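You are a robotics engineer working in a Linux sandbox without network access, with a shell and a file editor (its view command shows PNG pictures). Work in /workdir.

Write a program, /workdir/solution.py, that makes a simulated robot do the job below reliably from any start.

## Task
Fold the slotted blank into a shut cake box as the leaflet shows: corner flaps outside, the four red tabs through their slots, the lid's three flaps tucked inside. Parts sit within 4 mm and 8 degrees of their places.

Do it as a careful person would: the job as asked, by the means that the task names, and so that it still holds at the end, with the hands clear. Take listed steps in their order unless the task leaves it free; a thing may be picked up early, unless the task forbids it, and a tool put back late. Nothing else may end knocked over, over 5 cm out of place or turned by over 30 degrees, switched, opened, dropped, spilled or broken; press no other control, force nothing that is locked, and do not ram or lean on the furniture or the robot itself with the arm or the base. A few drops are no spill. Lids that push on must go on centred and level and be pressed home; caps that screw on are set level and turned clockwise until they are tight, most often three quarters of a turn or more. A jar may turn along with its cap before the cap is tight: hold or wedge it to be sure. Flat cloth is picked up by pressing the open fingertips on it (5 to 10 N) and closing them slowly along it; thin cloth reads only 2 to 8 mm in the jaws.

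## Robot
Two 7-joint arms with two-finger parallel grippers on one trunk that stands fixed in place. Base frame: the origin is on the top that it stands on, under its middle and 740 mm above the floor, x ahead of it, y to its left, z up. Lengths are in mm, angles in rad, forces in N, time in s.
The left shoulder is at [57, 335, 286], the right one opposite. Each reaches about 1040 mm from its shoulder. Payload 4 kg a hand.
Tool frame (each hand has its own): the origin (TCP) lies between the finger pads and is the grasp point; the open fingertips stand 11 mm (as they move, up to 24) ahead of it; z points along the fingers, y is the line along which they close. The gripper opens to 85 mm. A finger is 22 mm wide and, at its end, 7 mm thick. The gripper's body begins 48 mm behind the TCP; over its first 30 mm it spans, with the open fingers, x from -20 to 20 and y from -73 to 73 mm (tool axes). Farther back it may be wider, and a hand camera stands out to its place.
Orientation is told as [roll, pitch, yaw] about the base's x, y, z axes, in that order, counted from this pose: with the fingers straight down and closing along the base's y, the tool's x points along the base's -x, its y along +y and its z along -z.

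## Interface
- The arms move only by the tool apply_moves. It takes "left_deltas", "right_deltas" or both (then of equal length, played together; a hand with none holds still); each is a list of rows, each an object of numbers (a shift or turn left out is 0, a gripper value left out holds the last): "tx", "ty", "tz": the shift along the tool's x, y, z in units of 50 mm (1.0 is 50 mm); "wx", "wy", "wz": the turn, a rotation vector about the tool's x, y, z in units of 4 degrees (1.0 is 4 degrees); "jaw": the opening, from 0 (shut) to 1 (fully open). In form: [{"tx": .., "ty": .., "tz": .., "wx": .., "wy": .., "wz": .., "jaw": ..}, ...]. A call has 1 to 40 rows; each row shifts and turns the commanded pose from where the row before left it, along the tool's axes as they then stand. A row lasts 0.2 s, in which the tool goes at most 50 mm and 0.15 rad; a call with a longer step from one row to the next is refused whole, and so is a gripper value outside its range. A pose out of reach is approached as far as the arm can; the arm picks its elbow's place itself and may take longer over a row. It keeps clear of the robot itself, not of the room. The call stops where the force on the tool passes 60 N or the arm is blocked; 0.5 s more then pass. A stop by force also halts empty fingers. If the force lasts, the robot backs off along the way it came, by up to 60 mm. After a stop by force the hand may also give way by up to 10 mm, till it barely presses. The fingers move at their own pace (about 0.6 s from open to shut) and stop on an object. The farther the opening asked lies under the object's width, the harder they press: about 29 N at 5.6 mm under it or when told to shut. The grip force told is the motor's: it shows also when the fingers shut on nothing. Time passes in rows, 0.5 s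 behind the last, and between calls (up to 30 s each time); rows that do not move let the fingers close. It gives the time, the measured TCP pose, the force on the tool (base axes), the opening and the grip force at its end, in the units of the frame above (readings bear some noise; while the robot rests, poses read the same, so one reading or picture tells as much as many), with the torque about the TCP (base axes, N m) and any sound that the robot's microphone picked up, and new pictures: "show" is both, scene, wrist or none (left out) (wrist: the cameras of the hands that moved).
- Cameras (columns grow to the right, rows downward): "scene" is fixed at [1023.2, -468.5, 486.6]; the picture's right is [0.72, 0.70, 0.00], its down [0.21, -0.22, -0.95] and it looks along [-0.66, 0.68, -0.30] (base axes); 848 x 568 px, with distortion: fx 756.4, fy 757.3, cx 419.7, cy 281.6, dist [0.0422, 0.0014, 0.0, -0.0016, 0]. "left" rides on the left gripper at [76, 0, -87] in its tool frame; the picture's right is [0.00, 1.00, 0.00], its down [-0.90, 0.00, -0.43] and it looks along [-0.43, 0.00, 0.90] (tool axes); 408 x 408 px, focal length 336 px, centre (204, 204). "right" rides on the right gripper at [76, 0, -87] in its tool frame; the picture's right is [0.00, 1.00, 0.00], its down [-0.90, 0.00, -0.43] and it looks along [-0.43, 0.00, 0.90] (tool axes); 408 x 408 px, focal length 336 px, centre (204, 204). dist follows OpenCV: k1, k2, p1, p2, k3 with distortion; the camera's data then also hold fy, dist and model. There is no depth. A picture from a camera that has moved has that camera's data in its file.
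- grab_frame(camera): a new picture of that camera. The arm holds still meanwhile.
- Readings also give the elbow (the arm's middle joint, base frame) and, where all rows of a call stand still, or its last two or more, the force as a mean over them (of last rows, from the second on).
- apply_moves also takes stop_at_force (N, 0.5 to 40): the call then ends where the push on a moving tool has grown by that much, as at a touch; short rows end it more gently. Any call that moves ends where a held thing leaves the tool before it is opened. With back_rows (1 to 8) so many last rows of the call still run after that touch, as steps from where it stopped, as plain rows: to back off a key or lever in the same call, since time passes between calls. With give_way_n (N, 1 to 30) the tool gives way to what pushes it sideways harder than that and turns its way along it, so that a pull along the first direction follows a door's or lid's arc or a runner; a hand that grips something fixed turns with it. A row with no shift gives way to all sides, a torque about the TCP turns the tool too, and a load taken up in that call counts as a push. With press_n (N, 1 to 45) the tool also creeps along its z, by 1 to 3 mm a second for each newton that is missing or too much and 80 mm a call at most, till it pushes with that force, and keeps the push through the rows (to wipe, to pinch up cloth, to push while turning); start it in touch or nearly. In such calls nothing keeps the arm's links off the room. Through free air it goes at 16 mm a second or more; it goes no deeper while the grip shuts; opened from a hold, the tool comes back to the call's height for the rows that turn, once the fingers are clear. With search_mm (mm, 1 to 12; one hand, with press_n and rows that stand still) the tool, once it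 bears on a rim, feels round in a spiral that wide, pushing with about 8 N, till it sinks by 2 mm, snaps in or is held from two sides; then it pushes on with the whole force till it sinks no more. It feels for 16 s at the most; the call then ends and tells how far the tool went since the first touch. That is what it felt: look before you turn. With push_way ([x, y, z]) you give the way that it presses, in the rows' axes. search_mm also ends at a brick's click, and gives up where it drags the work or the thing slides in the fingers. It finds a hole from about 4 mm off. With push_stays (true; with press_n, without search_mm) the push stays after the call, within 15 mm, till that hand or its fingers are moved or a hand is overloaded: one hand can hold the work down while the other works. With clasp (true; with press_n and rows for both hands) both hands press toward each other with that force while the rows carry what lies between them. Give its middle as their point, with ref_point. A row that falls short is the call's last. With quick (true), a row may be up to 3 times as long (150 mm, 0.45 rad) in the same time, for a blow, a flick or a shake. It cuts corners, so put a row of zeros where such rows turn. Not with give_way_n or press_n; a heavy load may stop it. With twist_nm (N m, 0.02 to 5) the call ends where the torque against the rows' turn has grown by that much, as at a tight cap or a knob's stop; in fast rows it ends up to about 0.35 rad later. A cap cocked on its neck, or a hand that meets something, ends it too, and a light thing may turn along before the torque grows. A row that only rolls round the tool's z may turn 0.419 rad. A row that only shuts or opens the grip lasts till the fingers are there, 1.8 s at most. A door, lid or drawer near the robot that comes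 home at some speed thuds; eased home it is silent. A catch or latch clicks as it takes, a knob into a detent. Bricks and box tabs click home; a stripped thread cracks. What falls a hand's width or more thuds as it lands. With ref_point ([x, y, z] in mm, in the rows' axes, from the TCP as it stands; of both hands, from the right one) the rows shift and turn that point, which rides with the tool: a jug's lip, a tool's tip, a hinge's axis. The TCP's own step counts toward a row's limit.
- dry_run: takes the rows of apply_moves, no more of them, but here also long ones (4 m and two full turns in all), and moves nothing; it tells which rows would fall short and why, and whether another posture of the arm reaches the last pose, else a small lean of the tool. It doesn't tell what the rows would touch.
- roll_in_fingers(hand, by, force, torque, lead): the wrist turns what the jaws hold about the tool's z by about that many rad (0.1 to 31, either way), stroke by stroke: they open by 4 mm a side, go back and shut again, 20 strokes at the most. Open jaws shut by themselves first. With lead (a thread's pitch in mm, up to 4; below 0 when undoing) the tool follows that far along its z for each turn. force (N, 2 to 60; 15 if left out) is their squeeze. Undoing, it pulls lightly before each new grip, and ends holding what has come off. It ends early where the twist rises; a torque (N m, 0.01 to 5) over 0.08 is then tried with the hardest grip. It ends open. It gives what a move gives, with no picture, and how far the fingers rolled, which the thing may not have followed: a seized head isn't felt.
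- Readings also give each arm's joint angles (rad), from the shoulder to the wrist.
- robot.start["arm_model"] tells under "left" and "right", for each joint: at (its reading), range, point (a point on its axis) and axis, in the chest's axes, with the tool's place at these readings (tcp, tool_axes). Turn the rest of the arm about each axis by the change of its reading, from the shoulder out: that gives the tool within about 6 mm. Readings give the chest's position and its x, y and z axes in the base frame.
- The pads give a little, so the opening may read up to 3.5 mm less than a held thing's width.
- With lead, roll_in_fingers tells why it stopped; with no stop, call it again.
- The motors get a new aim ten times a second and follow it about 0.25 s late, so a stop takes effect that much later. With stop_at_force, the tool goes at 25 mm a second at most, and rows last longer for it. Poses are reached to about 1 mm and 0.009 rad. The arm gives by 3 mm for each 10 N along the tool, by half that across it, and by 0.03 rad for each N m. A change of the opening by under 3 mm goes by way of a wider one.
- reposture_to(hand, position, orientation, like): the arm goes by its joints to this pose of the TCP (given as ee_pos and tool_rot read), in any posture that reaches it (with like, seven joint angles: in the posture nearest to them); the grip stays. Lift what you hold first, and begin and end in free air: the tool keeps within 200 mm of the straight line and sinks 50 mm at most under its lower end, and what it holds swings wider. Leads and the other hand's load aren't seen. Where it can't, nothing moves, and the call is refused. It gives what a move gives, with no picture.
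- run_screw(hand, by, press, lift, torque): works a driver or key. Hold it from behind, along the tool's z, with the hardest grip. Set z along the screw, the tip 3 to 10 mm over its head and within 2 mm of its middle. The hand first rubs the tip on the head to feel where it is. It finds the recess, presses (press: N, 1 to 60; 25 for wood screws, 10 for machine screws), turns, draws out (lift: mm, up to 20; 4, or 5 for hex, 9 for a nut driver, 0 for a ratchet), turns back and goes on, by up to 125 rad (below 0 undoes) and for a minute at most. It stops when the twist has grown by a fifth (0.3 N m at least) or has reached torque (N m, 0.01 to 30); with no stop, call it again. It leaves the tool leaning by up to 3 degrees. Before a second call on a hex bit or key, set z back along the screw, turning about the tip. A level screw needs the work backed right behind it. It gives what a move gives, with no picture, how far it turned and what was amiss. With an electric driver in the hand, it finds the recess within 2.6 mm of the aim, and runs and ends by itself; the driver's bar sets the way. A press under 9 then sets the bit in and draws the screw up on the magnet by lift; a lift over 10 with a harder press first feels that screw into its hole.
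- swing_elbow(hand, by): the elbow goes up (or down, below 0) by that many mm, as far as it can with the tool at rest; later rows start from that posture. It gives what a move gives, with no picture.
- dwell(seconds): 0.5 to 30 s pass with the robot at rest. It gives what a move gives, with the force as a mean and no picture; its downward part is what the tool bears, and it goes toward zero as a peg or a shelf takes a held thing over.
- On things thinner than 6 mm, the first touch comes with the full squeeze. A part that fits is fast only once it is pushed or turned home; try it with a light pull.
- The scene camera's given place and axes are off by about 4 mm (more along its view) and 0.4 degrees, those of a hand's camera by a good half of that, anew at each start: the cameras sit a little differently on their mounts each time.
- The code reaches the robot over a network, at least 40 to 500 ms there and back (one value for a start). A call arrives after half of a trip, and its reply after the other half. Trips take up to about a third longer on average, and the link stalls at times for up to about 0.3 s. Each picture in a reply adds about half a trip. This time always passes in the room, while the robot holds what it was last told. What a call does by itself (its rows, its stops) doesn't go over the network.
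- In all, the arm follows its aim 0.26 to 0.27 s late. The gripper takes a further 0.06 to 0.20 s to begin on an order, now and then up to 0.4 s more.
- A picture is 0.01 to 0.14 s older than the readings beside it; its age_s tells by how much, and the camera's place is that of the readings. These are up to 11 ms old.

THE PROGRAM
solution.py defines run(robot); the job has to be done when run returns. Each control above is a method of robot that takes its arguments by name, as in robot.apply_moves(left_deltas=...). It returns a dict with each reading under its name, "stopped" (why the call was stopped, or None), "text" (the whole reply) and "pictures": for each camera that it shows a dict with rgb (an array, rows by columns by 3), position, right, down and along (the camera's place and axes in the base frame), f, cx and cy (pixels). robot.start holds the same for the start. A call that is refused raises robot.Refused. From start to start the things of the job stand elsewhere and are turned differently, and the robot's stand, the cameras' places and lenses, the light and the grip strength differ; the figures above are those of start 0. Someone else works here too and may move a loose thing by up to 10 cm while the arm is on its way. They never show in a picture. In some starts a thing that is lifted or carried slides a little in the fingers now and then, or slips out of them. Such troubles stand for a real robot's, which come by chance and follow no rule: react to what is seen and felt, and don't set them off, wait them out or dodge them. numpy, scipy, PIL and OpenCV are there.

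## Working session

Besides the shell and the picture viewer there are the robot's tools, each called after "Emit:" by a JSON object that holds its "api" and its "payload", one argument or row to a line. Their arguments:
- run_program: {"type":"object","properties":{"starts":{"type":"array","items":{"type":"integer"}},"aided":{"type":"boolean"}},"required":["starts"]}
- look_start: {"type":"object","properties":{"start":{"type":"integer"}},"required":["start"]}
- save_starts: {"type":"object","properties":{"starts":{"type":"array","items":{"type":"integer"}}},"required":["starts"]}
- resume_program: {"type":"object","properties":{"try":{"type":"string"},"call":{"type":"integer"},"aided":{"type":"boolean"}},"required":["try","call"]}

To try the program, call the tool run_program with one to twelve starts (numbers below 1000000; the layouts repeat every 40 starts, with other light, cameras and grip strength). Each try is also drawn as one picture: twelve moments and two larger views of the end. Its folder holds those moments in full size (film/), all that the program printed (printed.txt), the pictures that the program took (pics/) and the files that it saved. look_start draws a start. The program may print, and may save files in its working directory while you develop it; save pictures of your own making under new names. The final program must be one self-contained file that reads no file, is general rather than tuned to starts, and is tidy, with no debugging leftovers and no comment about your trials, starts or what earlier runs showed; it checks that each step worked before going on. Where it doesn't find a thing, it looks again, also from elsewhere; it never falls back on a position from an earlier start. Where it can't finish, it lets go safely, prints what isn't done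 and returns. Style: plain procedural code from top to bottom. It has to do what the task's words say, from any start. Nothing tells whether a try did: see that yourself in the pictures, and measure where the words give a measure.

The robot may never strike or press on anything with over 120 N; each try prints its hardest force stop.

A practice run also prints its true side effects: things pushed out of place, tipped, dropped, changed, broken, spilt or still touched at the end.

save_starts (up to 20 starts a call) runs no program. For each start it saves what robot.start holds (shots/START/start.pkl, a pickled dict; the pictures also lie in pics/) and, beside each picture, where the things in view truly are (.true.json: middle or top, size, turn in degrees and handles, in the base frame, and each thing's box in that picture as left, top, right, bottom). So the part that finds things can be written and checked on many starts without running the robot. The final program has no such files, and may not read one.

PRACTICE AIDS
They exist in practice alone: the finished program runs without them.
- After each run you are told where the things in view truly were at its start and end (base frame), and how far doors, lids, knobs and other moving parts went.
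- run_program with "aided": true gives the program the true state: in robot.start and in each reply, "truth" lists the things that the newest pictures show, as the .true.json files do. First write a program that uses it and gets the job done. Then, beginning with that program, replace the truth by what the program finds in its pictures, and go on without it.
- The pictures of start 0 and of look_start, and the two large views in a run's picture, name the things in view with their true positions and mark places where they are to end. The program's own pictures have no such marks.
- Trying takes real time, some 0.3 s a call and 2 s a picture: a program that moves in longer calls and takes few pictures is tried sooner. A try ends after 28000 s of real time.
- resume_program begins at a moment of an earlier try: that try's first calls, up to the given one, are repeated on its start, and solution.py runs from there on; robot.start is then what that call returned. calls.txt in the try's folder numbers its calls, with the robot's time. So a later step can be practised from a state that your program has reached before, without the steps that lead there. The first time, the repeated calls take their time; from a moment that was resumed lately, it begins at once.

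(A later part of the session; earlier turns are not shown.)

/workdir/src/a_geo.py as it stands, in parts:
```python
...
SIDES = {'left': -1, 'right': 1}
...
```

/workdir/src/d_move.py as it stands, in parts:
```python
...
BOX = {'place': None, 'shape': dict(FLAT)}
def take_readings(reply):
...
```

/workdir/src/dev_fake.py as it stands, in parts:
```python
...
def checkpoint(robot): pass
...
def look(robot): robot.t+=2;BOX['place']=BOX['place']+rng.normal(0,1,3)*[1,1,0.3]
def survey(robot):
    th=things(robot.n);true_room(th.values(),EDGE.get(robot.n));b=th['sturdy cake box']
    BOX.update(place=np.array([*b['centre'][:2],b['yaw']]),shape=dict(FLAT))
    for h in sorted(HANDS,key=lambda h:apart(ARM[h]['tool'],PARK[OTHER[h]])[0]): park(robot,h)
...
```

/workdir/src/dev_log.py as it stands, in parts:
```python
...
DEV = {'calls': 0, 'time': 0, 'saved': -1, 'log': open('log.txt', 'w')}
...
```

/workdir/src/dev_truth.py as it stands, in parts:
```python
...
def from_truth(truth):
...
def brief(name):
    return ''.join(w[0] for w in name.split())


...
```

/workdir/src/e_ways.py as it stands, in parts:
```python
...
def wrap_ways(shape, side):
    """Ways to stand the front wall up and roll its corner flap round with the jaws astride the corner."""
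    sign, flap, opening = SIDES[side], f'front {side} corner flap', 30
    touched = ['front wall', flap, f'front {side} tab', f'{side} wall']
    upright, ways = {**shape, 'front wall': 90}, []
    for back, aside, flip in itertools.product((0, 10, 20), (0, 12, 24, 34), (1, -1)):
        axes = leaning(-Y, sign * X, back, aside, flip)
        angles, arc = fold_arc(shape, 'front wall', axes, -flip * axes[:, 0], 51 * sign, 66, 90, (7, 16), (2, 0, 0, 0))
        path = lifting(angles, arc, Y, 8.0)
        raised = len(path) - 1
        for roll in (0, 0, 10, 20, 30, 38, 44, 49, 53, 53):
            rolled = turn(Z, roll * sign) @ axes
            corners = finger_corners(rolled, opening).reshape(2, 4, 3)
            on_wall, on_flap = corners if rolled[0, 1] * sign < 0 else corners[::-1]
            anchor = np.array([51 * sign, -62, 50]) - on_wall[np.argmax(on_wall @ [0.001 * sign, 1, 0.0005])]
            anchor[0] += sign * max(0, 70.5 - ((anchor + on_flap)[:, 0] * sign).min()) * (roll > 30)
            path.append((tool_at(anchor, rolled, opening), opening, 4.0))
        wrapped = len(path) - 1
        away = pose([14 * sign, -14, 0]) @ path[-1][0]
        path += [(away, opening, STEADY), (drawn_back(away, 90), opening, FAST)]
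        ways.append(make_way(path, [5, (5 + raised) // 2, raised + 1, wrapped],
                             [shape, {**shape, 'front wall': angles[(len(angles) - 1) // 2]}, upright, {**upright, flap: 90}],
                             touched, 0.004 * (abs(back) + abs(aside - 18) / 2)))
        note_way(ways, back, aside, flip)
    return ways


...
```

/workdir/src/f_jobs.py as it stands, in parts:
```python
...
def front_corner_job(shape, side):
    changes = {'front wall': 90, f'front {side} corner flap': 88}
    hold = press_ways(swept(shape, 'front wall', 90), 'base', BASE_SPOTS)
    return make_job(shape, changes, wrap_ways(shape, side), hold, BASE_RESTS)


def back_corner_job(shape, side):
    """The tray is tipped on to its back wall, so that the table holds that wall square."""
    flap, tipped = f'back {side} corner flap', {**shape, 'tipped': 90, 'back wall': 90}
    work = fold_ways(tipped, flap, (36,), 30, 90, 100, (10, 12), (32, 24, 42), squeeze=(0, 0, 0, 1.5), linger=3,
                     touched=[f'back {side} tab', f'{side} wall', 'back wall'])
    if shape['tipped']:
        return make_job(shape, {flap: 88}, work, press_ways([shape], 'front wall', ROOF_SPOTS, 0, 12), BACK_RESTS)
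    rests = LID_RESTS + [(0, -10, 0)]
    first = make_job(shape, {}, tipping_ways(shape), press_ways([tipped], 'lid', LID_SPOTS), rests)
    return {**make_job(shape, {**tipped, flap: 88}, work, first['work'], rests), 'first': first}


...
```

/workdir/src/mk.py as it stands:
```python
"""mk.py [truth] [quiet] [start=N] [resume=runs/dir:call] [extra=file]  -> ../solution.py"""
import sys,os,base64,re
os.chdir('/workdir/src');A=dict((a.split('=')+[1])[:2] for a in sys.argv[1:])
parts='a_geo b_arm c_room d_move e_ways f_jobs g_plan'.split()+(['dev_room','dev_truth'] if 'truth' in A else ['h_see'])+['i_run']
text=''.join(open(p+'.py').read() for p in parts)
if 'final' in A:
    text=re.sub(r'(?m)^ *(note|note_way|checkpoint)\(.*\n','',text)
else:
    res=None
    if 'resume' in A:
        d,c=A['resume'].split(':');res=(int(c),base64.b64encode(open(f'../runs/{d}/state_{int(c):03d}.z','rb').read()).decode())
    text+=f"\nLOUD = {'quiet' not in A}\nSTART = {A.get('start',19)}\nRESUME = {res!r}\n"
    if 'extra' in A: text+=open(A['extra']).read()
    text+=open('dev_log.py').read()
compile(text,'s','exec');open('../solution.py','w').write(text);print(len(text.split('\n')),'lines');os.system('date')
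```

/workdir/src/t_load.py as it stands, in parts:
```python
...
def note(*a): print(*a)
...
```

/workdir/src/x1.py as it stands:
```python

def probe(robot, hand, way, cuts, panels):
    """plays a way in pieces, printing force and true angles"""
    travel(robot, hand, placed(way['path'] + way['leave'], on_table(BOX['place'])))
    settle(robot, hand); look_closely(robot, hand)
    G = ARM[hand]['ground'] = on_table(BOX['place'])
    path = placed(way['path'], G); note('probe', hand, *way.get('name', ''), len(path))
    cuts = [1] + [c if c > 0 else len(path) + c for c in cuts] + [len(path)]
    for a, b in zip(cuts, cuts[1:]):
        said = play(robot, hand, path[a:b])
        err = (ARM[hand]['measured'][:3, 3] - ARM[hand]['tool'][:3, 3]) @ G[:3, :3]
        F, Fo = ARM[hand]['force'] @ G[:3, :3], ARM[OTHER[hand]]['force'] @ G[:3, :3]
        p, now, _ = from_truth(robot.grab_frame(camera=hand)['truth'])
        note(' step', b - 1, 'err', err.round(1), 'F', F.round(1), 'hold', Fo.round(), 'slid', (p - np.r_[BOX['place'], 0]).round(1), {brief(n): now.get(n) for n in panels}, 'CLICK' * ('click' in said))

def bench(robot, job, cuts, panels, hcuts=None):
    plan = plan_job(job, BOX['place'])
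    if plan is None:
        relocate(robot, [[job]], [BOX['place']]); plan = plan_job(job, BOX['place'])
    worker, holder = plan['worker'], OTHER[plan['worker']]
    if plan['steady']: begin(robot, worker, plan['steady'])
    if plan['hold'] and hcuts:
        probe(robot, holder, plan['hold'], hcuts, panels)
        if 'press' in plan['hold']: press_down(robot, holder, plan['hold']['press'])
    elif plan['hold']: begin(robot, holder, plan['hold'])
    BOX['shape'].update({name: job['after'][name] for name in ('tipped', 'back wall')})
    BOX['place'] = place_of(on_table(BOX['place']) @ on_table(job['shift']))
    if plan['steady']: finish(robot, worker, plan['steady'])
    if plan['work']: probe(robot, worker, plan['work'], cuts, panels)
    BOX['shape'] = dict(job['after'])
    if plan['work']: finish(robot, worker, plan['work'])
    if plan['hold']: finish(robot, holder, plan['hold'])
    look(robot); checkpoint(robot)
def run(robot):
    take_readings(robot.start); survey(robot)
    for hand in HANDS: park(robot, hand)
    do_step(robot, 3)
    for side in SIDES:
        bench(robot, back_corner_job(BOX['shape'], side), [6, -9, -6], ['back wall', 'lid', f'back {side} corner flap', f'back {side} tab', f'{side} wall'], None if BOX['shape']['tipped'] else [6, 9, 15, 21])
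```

Emit:
{"api": "resume_program", "payload": {
  "try": "022_start19",
  "call": 159,
  "aided": true
}}

```text
start 19: the program ran to its end; ended at 638 s after 85 calls; force stops 0; side effects: none; picture: runs/025_start19/film.png
truly, at the start (base frame, mm): sturdy cake box middle [220.0, -12.0, 1.0], turned -166.0 degrees; cake box leaflet middle [487.0, -317.0, 133.0], turned -87.0 degrees; green staff t-shirt middle [607.0, 143.0, 44.0], its own corners (two of the hem, then the upper outer ends) [[513.0, 135.0, 4.0], [617.0, 162.0, 2.0], [526.0, 14.0, 12.0], [538.0, 202.0, 1.0]], the middle of its top edge [717.0, 111.0, 5.0], 12% lying open; sturdy cake box left dust flap middle [350.0, -174.0, 6.0], turned to 14.0 degrees (shut 90.0, open 0.0); sturdy cake box front left tab middle [304.0, 90.0, 12.0], turned to 16.0 degrees (shut 84.0, open 0.0); sturdy cake box back left tab middle [342.0, -64.0, 8.0], turned to 16.0 degrees (shut 84.0, open 0.0); sturdy cake box tuck flap middle [282.0, -262.0, 4.0], turned to 16.0 degrees (shut 90.0, open 0.0); sturdy cake box back left corner flap middle [325.0, -82.0, 3.0], turned to 10.0 degrees (shut 90.0, open 0.0); sturdy cake box front left corner flap middle [280.0, 98.0, 10.0], turned to 10.0 degrees (shut 90.0, open 0.0); sturdy cake box lid middle [265.0, -194.0, 1.0], turned to -0.0 degrees (shut 90.0, open 0.0); sturdy cake box left wall middle [319.0, 13.0, 9.0], turned to 14.0 degrees (shut 90.0, open 0.0); sturdy cake box back wall middle [243.0, -103.0, 1.0], turned to -0.0 degrees (shut 90.0, open 0.0); sturdy cake box right dust flap middle [181.0, -215.0, 6.0], turned to 14.0 degrees (shut 90.0, open 0.0); sturdy cake box front wall middle [198.0, 79.0, 8.0], turned to 12.0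 degrees (shut 90.0, open 0.0); sturdy cake box back right corner flap middle [160.0, -123.0, 3.0], turned to 10.0 degrees (shut 90.0, open 0.0)
truly, at the end (base frame, mm): sturdy cake box middle [214.0, -196.0, 62.0], turned 12.0 degrees; sturdy cake box front right corner flap middle [285.0, -147.0, 111.0], turned to 50.9 degrees (shut 90.0, open 0.0); sturdy cake box front right tab middle [294.0, -159.0, 95.0], turned to 86.1 degrees (shut 84.0, open 0.0); sturdy cake box front wall middle [207.0, -163.0, 122.0], turned to 90.5 degrees (shut 90.0, open 0.0); sturdy cake box right wall middle [274.0, -148.0, 61.0], turned to 90.0 degrees (shut 90.0, open 0.0); cake box leaflet middle [487.0, -317.0, 133.0], turned -87.0 degrees; sturdy cake box front left corner flap middle [138.0, -180.0, 108.0], turned to 89.7 degrees (shut 90.0, open 0.0); sturdy cake box back right tab middle [276.0, -163.0, 32.0], turned to 81.0 degrees (shut 84.0, open 0.0); sturdy cake box back right corner flap middle [277.0, -150.0, 15.0], turned to 86.9 degrees (shut 90.0, open 0.0); sturdy cake box left wall middle [139.0, -178.0, 61.0], turned to 89.9 degrees (shut 90.0, open 0.0); sturdy cake box back wall middle [207.0, -164.0, 1.0], turned to 90.5 degrees (shut 90.0, open 0.0); sturdy cake box back left tab middle [128.0, -196.0, 28.0], turned to 92.1 degrees (shut 84.0, open 0.0); sturdy cake box back left corner flap middle [130.0, -182.0, 12.0], turned to 54.3 degrees (shut 90.0, open 0.0); sturdy cake box right dust flap middle [272.0, -54.0, 6.0], turned to 14.0 degrees (shut 90.0, open 0.0); sturdy cake box lid middle [187.0, -73.0, 1.0], turned to -0.0 degrees (shut 90.0, open 0.0); green staff t-shirt middle [607.0, 143.0, 44.0], its own corners (two of the hem, then the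 upper outer ends) [[513.0, 135.0, 4.0], [617.0, 162.0, 2.0], [526.0, 14.0, 12.0], [538.0, 202.0, 1.0]], the middle of its top edge [717.0, 111.0, 5.0], 12% lying open
truly, parts that move: sturdy cake box left dust flap turns from 90 (shut) to 0 (open) degrees: 14 at the start, 14 to 14 on the way, 14 at the end; sturdy cake box front left tab turns from 84 (shut) to 0 (open) degrees: 16 at the start, 16 to 87 on the way, 87 at the end; sturdy cake box back left tab turns from 84 (shut) to 0 (open) degrees: 16 at the start, 16 to 92.2 on the way, 92.1 at the end; sturdy cake box tuck flap turns from 90 (shut) to 0 (open) degrees: 16 at the start, 16 to 16 on the way, 16 at the end; sturdy cake box back left corner flap turns from 90 (shut) to 0 (open) degrees: 10 at the start, 10 to 86.6 on the way, 54.3 at the end; sturdy cake box front left corner flap turns from 90 (shut) to 0 (open) degrees: 10 at the start, 10 to 90.7 on the way, 89.7 at the end; sturdy cake box lid turns from 90 (shut) to 0 (open) degrees: -0 at the start, -0.2 to 1.4 on the way, -0 at the end; sturdy cake box left wall turns from 90 (shut) to 0 (open) degrees: 14 at the start, 14 to 90 on the way, 89.9 at the end
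step 5 err [ 0.9 -0.9 -1.2] F [-0.6  0.9 -0.6] hold [-0.  6. 21.] slid [ 0.1 -0.1  0.  -0. ] {'bw': -0.1, 'l': 0.1, 'blcf': 54.1, 'blt': 92.2, 'lw': 89.9} 
201  541  step 8 err [ 0.9 -1.3 -1.1] F [-1.  -1.8  1. ] hold [-1.  6. 21.] slid [ 0.1 -0.1  0.  13. ] {'bw': 11.6, 'l': 1.4, 'blcf': 54.1, 'blt': 92.1, 'lw': 89.9} 
203  545  step 14 err [ 0.2 -1.3 -0.2] F [-0.3 -1.2  1.5] hold [-1.  5. 21.] slid [-0.1 -0.1 -0.  43.2] {'bw': 42.5, 'l': 0.8, 'blcf': 54.1, 'blt': 92.1, 'lw': 89.9} 
205  549  step 20 err [-0.4 -1.4 -0.7] F [-0.4 -0.2  0.1] hold [-0.  5. 22.] slid [ 0.  -0.1  0.  73. ] {'bw': 72.9, 'l': 0.1, 'blcf': 54.1, 'blt': 92.1, 'lw': 89.9} 
207  552  step 24 err [-0.4 -0.4  1.2] F [0.2 0.7 5.6] hold [ 0.  5. 21.] slid [-0.  -0.3 -0.  88.9] {'bw': 88.9, 'l': -0.1, 'blcf': 54.1, 'blt': 92.1, 'lw': 89.9} 
213  570 probe left 36 24 0 1 19
215  574  step 5 err [-1.5  0.2  1.1] F [-0.3 -0.1  0.1] hold [-0.  2. 11.] slid [ 0.1 -0.1  0.1 89.4] {'bw': 89.6, 'l': -0.2, 'blcf': 54.1, 'blt': 92.1, 'lw': 89.9} 
217  576  step 9 err [-1.2  0.1  0.8] F [ 0.4 -0.2 -0.2] hold [-0.  2. 12.] slid [ 0.2 -0.3  0.1 89.5] {'bw': 89.7, 'l': -0.2, 'blcf': 75.4, 'blt': 92.1, 'lw': 89.9} 
219  579  step 12 err [-2.2  0.2  0.6] F [-1.2 -0.5 -0.2] hold [-0.  3. 12.] slid [ 0.2 -0.3  0.1 89.5] {'bw': 89.7, 'l': -0.2, 'blcf': 86.6, 'blt': 92.1, 'lw': 89.9} CLICK
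221  582  step 18 err [-1.7 -0.3  0.7] F [-0.1 -0.5  0.6] hold [ 1.  3. 12.] slid [ 0.2 -0.3  0.1 89.6] {'bw': 89.7, 'l': -0.2, 'blcf': 86.6, 'blt': 92.1, 'lw': 89.9} 
225  595 look scene moved [-0.  -1.5  0.3 -0.2] fit 0.4 {'blcf': 86.6}
229  606 way right front wall [  0.  88. 120.] [ 0.  0. -1.] F [-2.  1. 11.] 
232  612 probe left 36 32 32 1 20
234  616  step 5 err [-0.3 -1.   1.2] F [-0.1  0.7 -0.4] hold [-1.  1. 10.] slid [ 0.5  0.1  0.1 90.5] {'bw': 90.5, 'l': -0.0, 'brcf': 52.1, 'brt': 81.0, 'rw': 90.0} 
236  618  step 10 err [-0.2 -1.   1.4] F [ 0.5 -0.1 -0.1] hold [-0.  1. 10.] slid [ 0.5 -0.2  0.  90.5] {'bw': 90.5, 'l': -0.0, 'brcf': 78.4, 'brt': 81.0, 'rw': 90.0} 
238  621  step 13 err [ 1.  -1.3  0.8] F [ 1.9 -0.1 -0.1] hold [-2.  0. 10.] slid [ 0.5 -0.2  0.  90.5] {'bw': 90.5, 'l': -0.0, 'brcf': 86.9, 'brt': 81.0, 'rw': 90.0} CLICK
240  624  step 19 err [-0.7 -0.6  0.6] F [ 0.5 -0.3 -0.2] hold [-2.  2. 10.] slid [ 0.5 -0.3  0.  90.5] {'bw': 90.5, 'l': -0.0, 'brcf': 87.0, 'brt': 81.0, 'rw': 90.0} 
244  637 look scene moved [ 0.4 -0.8  0.3  0.5] fit 0.5 {'blcf': 54.3, 'brcf': 86.9, 'frcf': 50.9}
244  637 end
```

```bash
cd /workdir; head -22 runs/025_start19/log.txt | cut -c1-220; cat src/f1.txt
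```

```text
162  430 carry right pinch [ 251.  150. -168.] -> [ 226. -250.   12.]
166  450 way right right wall 15 0 1 F [ 0. -1. -1.] 
171  470 look scene moved [ 1.5 -1.4  0.1  0. ] fit 0.5 {'brcf': 50.0, 'rw': 90.1}
171  470 front_corner_job right right 1.39
178  485 way left base [-32.  31.   0.] [-0.  -0.3 -1. ] F [ 1.  6. 19.] 
181  491 look right moved [ 0.4 -2.4  0.1  0. ] fit 0.5 {}
183  503 way right 0 12 1 F [ 0. -1.  1.] ['heard: clicktime: 503.4']
188  514 look scene moved [-0.2  1.3  0.2  0. ] fit 0.5 {'frcf': 87.3}
194  528 way left lid [ 38. 190.  -2.] [ 0.  0. -1.] F [ 1.  5. 19.] 
197  534 probe right -35 20 16 1 25
199  538  step 5 err [ 0.9 -0.9 -1.2] F [-0.6  0.9 -0.6] hold [-0.  6. 21.] slid [ 0.1 -0.1  0.  -0. ] {'bw': -0.1, 'l': 0.1, 'blcf': 54.1, 'blt': 92.2, 'lw': 89.9} 
201  541  step 8 err [ 0.9 -1.3 -1.1] F [-1.  -1.8  1. ] hold [-1.  6. 21.] slid [ 0.1 -0.1  0.  13. ] {'bw': 11.6, 'l': 1.4, 'blcf': 54.1, 'blt': 92.1, 'lw': 89.9} 
203  545  step 14 err [ 0.2 -1.3 -0.2] F [-0.3 -1.2  1.5] hold [-1.  5. 21.] slid [-0.1 -0.1 -0.  43.2] {'bw': 42.5, 'l': 0.8, 'blcf': 54.1, 'blt': 92.1, 'lw': 89.9} 
205  549  step 20 err [-0.4 -1.4 -0.7] F [-0.4 -0.2  0.1] hold [-0.  5. 22.] slid [ 0.  -0.1  0.  73. ] {'bw': 72.9, 'l': 0.1, 'blcf': 54.1, 'blt': 92.1, 'lw': 89.9} 
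207  552  step 24 err [-0.4 -0.4  1.2] F [0.2 0.7 5.6] hold [ 0.  5. 21.] slid [-0.  -0.3 -0.  88.9] {'bw': 88.9, 'l': -0.1, 'blcf': 54.1, 'blt': 92.1, 'lw': 89.9} 
213  570 probe left 36 24 0 1 19
215  574  step 5 err [-1.5  0.2  1.1] F [-0.3 -0.1  0.1] hold [-0.  2. 11.] slid [ 0.1 -0.1  0.1 89.4] {'bw': 89.6, 'l': -0.2, 'blcf': 54.1, 'blt': 92.1, 'lw': 89.9} 
217  576  step 9 err [-1.2  0.1  0.8] F [ 0.4 -0.2 -0.2] hold [-0.  2. 12.] slid [ 0.2 -0.3  0.1 89.5] {'bw': 89.7, 'l': -0.2, 'blcf': 75.4, 'blt': 92.1, 'lw': 89.9} 
219  579  step 12 err [-2.2  0.2  0.6] F [-1.2 -0.5 -0.2] hold [-0.  3. 12.] slid [ 0.2 -0.3  0.1 89.5] {'bw': 89.7, 'l': -0.2, 'blcf': 86.6, 'blt': 92.1, 'lw': 89.9} CLICK
221  582  step 18 err [-1.7 -0.3  0.7] F [-0.1 -0.5  0.6] hold [ 1.  3. 12.] slid [ 0.2 -0.3  0.1 89.6] {'bw': 89.7, 'l': -0.2, 'blcf': 86.6, 'blt': 92.1, 'lw': 89.9} 
225  595 look scene moved [-0.  -1.5  0.3 -0.2] fit 0.4 {'blcf': 86.6}
229  606 way right front wall [  0.  88. 120.] [ 0.  0. -1.] F [-2.  1. 11.] 
0 cpu 43 robot 798 repostures 0 carries 4 min score 0.95 last: ['way right 0 25 0 1 F [ 0.  0. 22.] ']
1 cpu 39 robot 776 repostures 1 carries 4 min score 0.82 last: ['way right 0 25 0 1 F [ 0.  0. 22.] ']
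2 cpu 44 robot 780 repostures 0 carries 3 min score 0.43 last: ['way left 0 25 0 1 F [ 0.  0. 22.] ']
3 cpu 69 robot 895 repostures 1 carries 7 min score 0.97 last: ['way right 0 25 16 1 F [ 0.  0. 22.] ']
4 cpu 48 robot 795 repostures 1 carries 3 min score 0.85 last: ['way right 0 25 -32 1 F [ 0.  0. 22.] ']
Not done: no place for the next fold can be reached
5 cpu 28 robot 481 repostures 0 carries 1 min score 1.13 last: ['way right 36 32 -16 1 F [ 0.  0. 22.] ']
6 cpu 43 robot 776 repostures 1 carries 3 min score 0.68 last: ['way right 0 25 0 1 F [ 0.  0. 22.] ']
7 cpu 47 robot 826 repostures 1 carries 5 min score 0.90 last: ['way left 0 25 0 1 F [ 0.  0. 22.] ']
8 cpu 35 robot 747 repostures 0 carries 3 min score 0.60 last: ['way right 0 25 -16 1 F [ 0.  0. 22.] ']
9 cpu 35 robot 815 repostures 0 carries 4 min score 0.90 last: ['way right 0 25 -16 1 F [ 0.  0. 22.] ']
Not done: no place for the next fold can be reached
10 cpu 41 robot 605 repostures 0 carries 2 min score 0.68 last: ['way left -35 0 0 1 F [ 0.  0. 22.] ']
11 cpu 37 robot 796 repostures 0 carries 3 min score 0.65 last: ['way left 0 25 0 1 F [ 0.  0. 22.] ']
12 cpu 48 robot 796 repostures 1 carries 4 min score 0.74 last: ['way left 0 25 0 1 F [ 0.  0. 22.] ']
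13 cpu 100 robot 809 repostures 1 carries 4 min score 0.73 last: ['way left -25 25 -16 1 F [ 0.  0. 22.] ']
```

View /workdir/runs/025_start19/film.png

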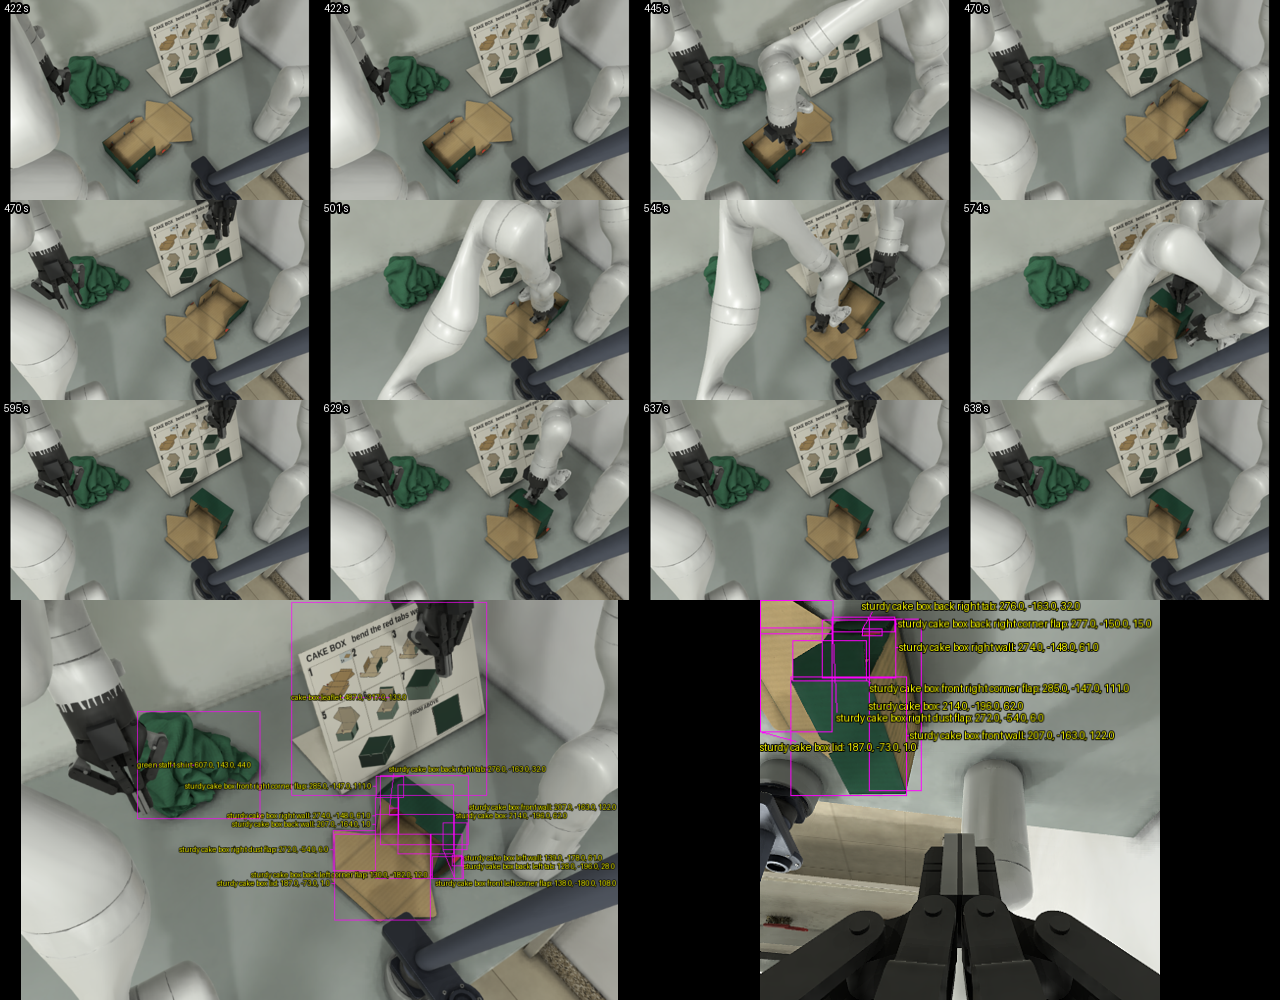

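```bash
cd /workdir/runs/025_start19; ls pics | tr '\n' ' '; echo; cat pics/$(ls pics | grep json | head -1) | head -c 600; echo; cat calls.txt | tail -28 | tr '\n' ';'; cat printed.txt | tail -5 | cut -c1-200
```

```text
203_scene.json 203_scene.png 210_right.json 210_right.png 217_scene.json 217_scene.png 220_left.json 220_left.png 227_right.json 227_right.png 235_scene.json 235_scene.png 238_left.json 238_left.png 244_right.json 244_right.png 246_right.json 246_right.png 248_right.json 248_right.png 251_right.json 251_right.png 253_right.json 253_right.png 255_right.json 255_right.png 261_left.json 261_left.png 264_left.json 264_left.png 266_left.json 266_left.png 268_left.json 268_left.png 270_left.json 270_left.png 274_scene.json 274_scene.png 277_right.json 277_right.png 281_left.json 281_left.png 283_left.json 283_left.png 285_left.json 285_left.png 287_left.json 287_left.png 289_left.json 289_left.png 294_scene.json 294_scene.png 
{"position": [-148.7, 280.3, 860.6], "right": [-0.5291, -0.8485, 0.0], "down": [-0.6791, 0.4235, -0.5996], "along": [0.5087, -0.3172, -0.8003], "f": 733.2, "cx": 419.7, "cy": 281.6, "fy": 734.0, "dist": [0.0422, 0.0014, 0.0, -0.0016, 0], "model": "radial", "age_s": 0.049}
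217 576.9 s grab_frame;218 578.8 s apply_moves;219 579.2 s grab_frame;220 582.0 s apply_moves;221 582.4 s grab_frame;222 588.4 s apply_moves;223 590.6 s apply_moves;224 594.8 s apply_moves;225 595.2 s grab_frame;226 601.6 s apply_moves;227 602.9 s apply_moves;228 603.4 s grab_frame;229 606.1 s apply_moves;230 610.3 s apply_moves;231 611.7 s apply_moves;232 612.1 s grab_frame;233 615.8 s apply_moves;234 616.2 s grab_frame;235 618.4 s apply_moves;236 618.9 s grab_frame;237 620.7 s apply_moves;238 621.2 s grab_frame;239 624.0 s apply_moves;240 624.4 s grab_frame;241 628.9 s apply_moves;242 630.9 s apply_moves;243 636.7 s apply_moves;244 637.1 s grab_frame;236  618  step 10 err [-0.2 -1.   1.4] F [ 0.5 -0.1 -0.1] hold [-0.  1. 10.] slid [ 0.5 -0.2  0.  90.5] {'bw': 90.5, 'l': -0.0, 'brcf': 78.4, 'brt': 81.0, 'rw': 90.0} 
238  621  step 13 err [ 1.  -1.3  0.8] F [ 1.9 -0.1 -0.1] hold [-2.  0. 10.] slid [ 0.5 -0.2  0.  90.5] {'bw': 90.5, 'l': -0.0, 'brcf': 86.9, 'brt': 81.0, 'rw': 90.0} CLICK
240  624  step 19 err [-0.7 -0.6  0.6] F [ 0.5 -0.3 -0.2] hold [-2.  2. 10.] slid [ 0.5 -0.3  0.  90.5] {'bw': 90.5, 'l': -0.0, 'brcf': 87.0, 'brt': 81.0, 'rw': 90.0} 
244  637 look scene moved [ 0.4 -0.8  0.3  0.5] fit 0.5 {'blcf': 54.3, 'brcf': 86.9, 'frcf': 50.9}
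244  637 end
```

```bash
cd /workdir/src; ls ../runs/025_start19/*.z; python3 - <<'E'
s=open('e_ways.py').read()
s=s.replace("max(0, 70.5 - ((anchor","max(0, 68.5 - ((anchor")
s=s.replace("anchor = np.array([51 * sign, -62, 50])","anchor = np.array([51 * sign, -61, 50])")
open('e_ways.py','w').write(s)
s=open('f_jobs.py').read()
s=s.replace("squeeze=(0, 0, 0, 1.5), linger=3","squeeze=(0, 0, 0, 4), linger=3")
open('f_jobs.py','w').write(s)
s=open('x_bench.py').read()
s=s.replace('''        p, now, _ = from_truth(robot.grab_frame(camera=hand)['truth'])
''','''        p, now, _ = from_truth(robot.grab_frame(camera=hand)['truth'])
        new = {brief(n): a for n, a in now.items() if abs(a - LAST.get(n, -9)) > 0.25 and LAST}; LAST.update({n: a for n, a in now.items() if brief(n) in new or n not in LAST})
''').replace("{brief(n): now.get(n) for n in panels}","new").replace("def probe","LAST = {}\ndef probe")
s=s.replace("'err', err.round(1), 'F', F.round(1), 'hold', Fo.round(), 'slid', (p - np.r_[BOX['place'], 0]).round(1),","'e', err.round(1), 'F', F.round(1), 'slid', (p[:3] - BOX['place']).round(),")
s=s.replace("    look(robot); checkpoint(robot)","    look(robot); checkpoint(robot)\n    note('all', {brief(n): a for n, a in from_truth(DEV['reply']['truth'])[1].items()})")
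open('x_bench.py','w').write(s)
open('x1.py','w').write(s+'''
def run(robot):
    take_readings(robot.start); survey(robot)
    bench(robot, front_corner_job(BOX['shape'], 'right'), [-12, -8, -6, -5, -4, -2], [])
    for side in SIDES:
        bench(robot, back_corner_job(BOX['shape'], side), [6, -10, -8, -6], [], [-1])
''')
E
python3 mk.py truth resume=025_start19:171 extra=x1.py
```

```text
../runs/025_start19/state_162.z
../runs/025_start19/state_171.z
../runs/025_start19/state_188.z
../runs/025_start19/state_225.z
../runs/025_start19/state_244.z
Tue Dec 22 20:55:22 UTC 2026
1315 lines
```

Emit:
{"api": "resume_program", "payload": {
  "try": "025_start19",
  "call": 171,
  "aided": true
}}

```text
start 19: the program ran to its end; ended at 654 s after 89 calls; force stops 0; side effects: none; picture: runs/026_start19/film.png
truly, at the start (base frame, mm): sturdy cake box middle [220.0, -12.0, 1.0], turned -166.0 degrees; cake box leaflet middle [487.0, -317.0, 133.0], turned -87.0 degrees; green staff t-shirt middle [607.0, 143.0, 44.0], its own corners (two of the hem, then the upper outer ends) [[513.0, 135.0, 4.0], [617.0, 162.0, 2.0], [526.0, 14.0, 12.0], [538.0, 202.0, 1.0]], the middle of its top edge [717.0, 111.0, 5.0], 12% lying open; sturdy cake box left dust flap middle [350.0, -174.0, 6.0], turned to 14.0 degrees (shut 90.0, open 0.0); sturdy cake box front left tab middle [304.0, 90.0, 12.0], turned to 16.0 degrees (shut 84.0, open 0.0); sturdy cake box back left tab middle [342.0, -64.0, 8.0], turned to 16.0 degrees (shut 84.0, open 0.0); sturdy cake box tuck flap middle [282.0, -262.0, 4.0], turned to 16.0 degrees (shut 90.0, open 0.0); sturdy cake box back left corner flap middle [325.0, -82.0, 3.0], turned to 10.0 degrees (shut 90.0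, open 0.0); sturdy cake box front left corner flap middle [280.0, 98.0, 10.0], turned to 10.0 degrees (shut 90.0, open 0.0); sturdy cake box lid middle [265.0, -194.0, 1.0], turned to -0.0 degrees (shut 90.0, open 0.0); sturdy cake box left wall middle [319.0, 13.0, 9.0], turned to 14.0 degrees (shut 90.0, open 0.0); sturdy cake box back wall middle [243.0, -103.0, 1.0], turned to -0.0 degrees (shut 90.0, open 0.0); sturdy cake box right dust flap middle [181.0, -215.0, 6.0], turned to 14.0 degrees (shut 90.0, open 0.0); sturdy cake box front wall middle [198.0, 79.0, 8.0], turned to 12.0 degrees (shut 90.0, open 0.0); sturdy cake box back right corner flap middle [160.0, -123.0, 3.0], turned to 10.0 degrees (shut 90.0, open 0.0)
truly, at the end (base frame, mm): sturdy cake box middle [214.0, -197.0, 62.0], turned 12.0 degrees; sturdy cake box front right corner flap middle [277.0, -150.0, 108.0], turned to 89.1 degrees (shut 90.0, open 0.0); sturdy cake box front wall middle [207.0, -164.0, 122.0], turned to 90.5 degrees (shut 90.0, open 0.0); sturdy cake box right wall middle [275.0, -149.0, 61.0], turned to 90.0 degrees (shut 90.0, open 0.0); cake box leaflet middle [487.0, -317.0, 133.0], turned -87.0 degrees; sturdy cake box front left corner flap middle [138.0, -180.0, 108.0], turned to 89.6 degrees (shut 90.0, open 0.0); sturdy cake box back right tab middle [274.0, -165.0, 32.0], turned to 81.0 degrees (shut 84.0, open 0.0); sturdy cake box back right corner flap middle [277.0, -151.0, 15.0], turned to 90.7 degrees (shut 90.0, open 0.0); sturdy cake box left wall middle [140.0, -178.0, 61.0], turned to 89.9 degrees (shut 90.0, open 0.0); sturdy cake box back wall middle [208.0, -165.0, 1.0], turned to 90.5 degrees (shut 90.0, open 0.0); sturdy cake box back left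 tab middle [128.0, -196.0, 28.0], turned to 92.1 degrees (shut 84.0, open 0.0); sturdy cake box back left corner flap middle [130.0, -182.0, 12.0], turned to 54.3 degrees (shut 90.0, open 0.0); sturdy cake box right dust flap middle [273.0, -55.0, 6.0], turned to 14.0 degrees (shut 90.0, open 0.0); sturdy cake box lid middle [188.0, -73.0, 1.0], turned to 0.0 degrees (shut 90.0, open 0.0); green staff t-shirt middle [607.0, 143.0, 44.0], its own corners (two of the hem, then the upper outer ends) [[513.0, 135.0, 4.0], [617.0, 162.0, 2.0], [526.0, 14.0, 12.0], [538.0, 202.0, 1.0]], the middle of its top edge [717.0, 111.0, 5.0], 12% lying open; sturdy cake box left dust flap middle [103.0, -91.0, 6.0], turned to 14.0 degrees (shut 90.0, open 0.0)
truly, parts that move: sturdy cake box left dust flap turns from 90 (shut) to 0 (open) degrees: 14 at the start, 14 to 14 on the way, 14 at the end; sturdy cake box front left tab turns from 84 (shut) to 0 (open) degrees: 16 at the start, 16 to 87 on the way, 87 at the end; sturdy cake box back left tab turns from 84 (shut) to 0 (open) degrees: 16 at the start, 16 to 92.2 on the way, 92.1 at the end; sturdy cake box tuck flap turns from 90 (shut) to 0 (open) degrees: 16 at the start, 16 to 16 on the way, 16 at the end; sturdy cake box back left corner flap turns from 90 (shut) to 0 (open) degrees: 10 at the start, 10 to 86.7 on the way, 54.3 at the end; sturdy cake box front left corner flap turns from 90 (shut) to 0 (open) degrees: 10 at the start, 10 to 90.7 on the way, 89.6 at the end; sturdy cake box lid turns from 90 (shut) to 0 (open) degrees: -0 at the start, -0.3 to 0.6 on the way, 0 at the end; sturdy cake box left wall turns from 90 (shut) to 0 (open) degrees: 14 at the start, 14 to 90 on the way, 89.9 at the end
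.2] slid [-0. -0.  0.] {'frcf': 89.9} 
195  515  step 18 e [ 0.1 -0.4 -1.1] F [-0.  -0.1 -0.1] slid [-0. -0.  1.] {} 
200  526 look scene moved [-0.2  1.3  0.5  0. ] fit 0.5 {'frcf': 89.9}
200  526 all {'rw': 90.1, 'frcf': 89.9, 'frt': 86.1, 'fw': 90.4, 'brt': 81.1, 'lw': 90.0, 'flcf': 90.3, 'brcf': 49.9, 'flt': 87.0, 'bw': 0.0, 'blt': 92.2, 'blcf': 54.1, 'rdf': 14.0, 'l': -0.0}
206  540 way left lid [-38. 190.  -2.] [ 0.  0. -1.] F [ 0.  6. 21.] 
208  546 resync [ 1.2 -1.6 -1.3] 0.005
209  546 probe right 35 20 0 1 25
212  558  step 23 e [0.  0.8 0.1] F [ 0.1 -1.1  0.8] slid [ 0. -0.  0.] {'tf': 16.0, 'bw': 88.7, 'flcf': 90.1, 'rdf': 14.0} 
214  560  step 24 e [0.4 1.5 2.4] F [-1.2  1.2  8.2] slid [-0. -0. -0.] {'bw': 89.1} 
221  579 probe left 36 24 0 1 19
223  583  step 5 e [-1.  -0.2  0.7] F [-1.3 -0.4  0.2] slid [ 0. -0. -0.] {'frcf': 89.5, 'bw': 90.0} 
225  585  step 8 e [-1.1 -0.3  1.2] F [-0.5 -0.7  0. ] slid [-0. -0. -0.] {'blcf': 68.9} 
227  587  step 10 e [-1.  -0.2  1.2] F [-0.4 -0.7  0.1] slid [-0. -1. -0.] {'blcf': 86.6} CLICK
229  589  step 12 e [-3.7  0.2  0.8] F [-3.8  0.2 -0.1] slid [ 1. -1. -0.] {} 
231  593  step 18 e [-1.6 -0.   1.1] F [-0.7 -0.2  0.8] slid [ 1. -1. -0.] {} 
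235  606 look scene moved [-0.8 -2.7 -0.5  0.4] fit 0.6 {'blcf': 86.6}
235  606 all {'frcf': 89.4, 'fw': 90.5, 'rw': 90.0, 'flcf': 89.8, 'brt': 81.0, 'lw': 89.9, 'brcf': 49.9, 'blt': 92.1, 'bw': 90.4, 'blcf': 86.6, 'rdf': 14.0, 'l': 0.0, 'ldf': 14.0}
238  614 probe right front wall [  0.  88. 120.] [ 0.  0. -1.] 4
240  617  step 2 e [ 0.5  0.9 -0.5] F [-0.6 -0.3  0.1] slid [0. 0. 0.] {'flcf': 89.8, 'bw': 90.4} 
242  619  step 3 e [0.4 1.6 2.6] F [-0.9 -1.   9.2] slid [0. 0. 0.] {} 
246  626 probe left 36 32 32 1 20
248  631  step 5 e [-0.8 -0.8  1. ] F [ 0.5 -0.4  0.4] slid [ 0.  0. -0.] {'brcf': 52.5} 
250  633  step 9 e [-0.4 -1.1  1.1] F [ 0.6 -0.2  0.1] slid [-0.  0. -0.] {'brcf': 72.6} 
252  635  step 11 e [ 0.2 -0.8  0.8] F [ 2.2 -0.9  0.3] slid [-0.  0. -0.] {'brcf': 87.3} CLICK
254  637  step 13 e [ 1.8 -0.9  0.9] F [ 5.3 -0.4  0.6] slid [-0.  0. -0.] {'brcf': 90.7, 'blcf': 77.0} 
256  640  step 19 e [-1.2 -1.1  0.7] F [ 0.8 -0.1  0.3] slid [-0.  0. -0.] {'frcf': 89.2, 'blcf': 54.3} 
260  653 look scene moved [-0.9 -0.4 -0.4  0.5] fit 0.5 {'blcf': 54.3, 'brcf': 90.7}
260  653 all {'frcf': 89.1, 'fw': 90.5, 'rw': 90.0, 'flcf': 89.6, 'brt': 81.0, 'brcf': 90.7, 'lw': 89.9, 'bw': 90.5, 'blt': 92.1, 'blcf': 54.3, 'rdf': 14.0, 'l': 0.0, 'ldf': 14.0}
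260  653 end
```

```bash
cd /workdir; head -10 runs/026_start19/log.txt | cut -c1-200; ls runs/026_start19/*.z
```

```text
178  488 way left base [-32.  31.   0.] [-0.  -0.3 -1. ] F [-1.  6. 19.] 
181  494 look right moved [ 0.5 -2.9  0.2  0. ] fit 0.5 {}
181  494 probe right 0 12 1 19
183  498  step 6 e [ 0.8 -1.1 -0.5] F [0.3 0.3 1.1] slid [ 0. -1.  0.] {} 
185  503  step 10 e [ 0.2 -1.8 -1.5] F [ 0.5 -3.7 -1. ] slid [ 0. -1.  0.] {'frcf': 48.9, 'fw': 90.5} 
187  506  step 12 e [ 1.2 -2.  -1.3] F [ 1.8 -5.3  0.3] slid [ 0. -0.  0.] {'frcf': 77.5} 
189  509  step 13 e [ 1.4 -2.1 -1.3] F [ 2.3 -5.1  0.3] slid [ 0. -0.  0.] {'frcf': 84.4} 
191  511  step 14 e [ 2.2 -2.5 -1.1] F [ 3.7 -3.9 -0.7] slid [ 0. -0.  0.] {'frcf': 87.2} CLICK
193  513  step 16 e [ 2.8 -2.2 -0.9] F [ 4.8 -4.  -1.2] slid [-0. -0.  0.] {'frcf': 89.9} 
195  515  step 18 e [ 0.1 -0.4 -1.1] F [-0.  -0.1 -0.1] slid [-0. -0.  1.] {} 
runs/026_start19/state_200.z
runs/026_start19/state_235.z
runs/026_start19/state_260.z
```

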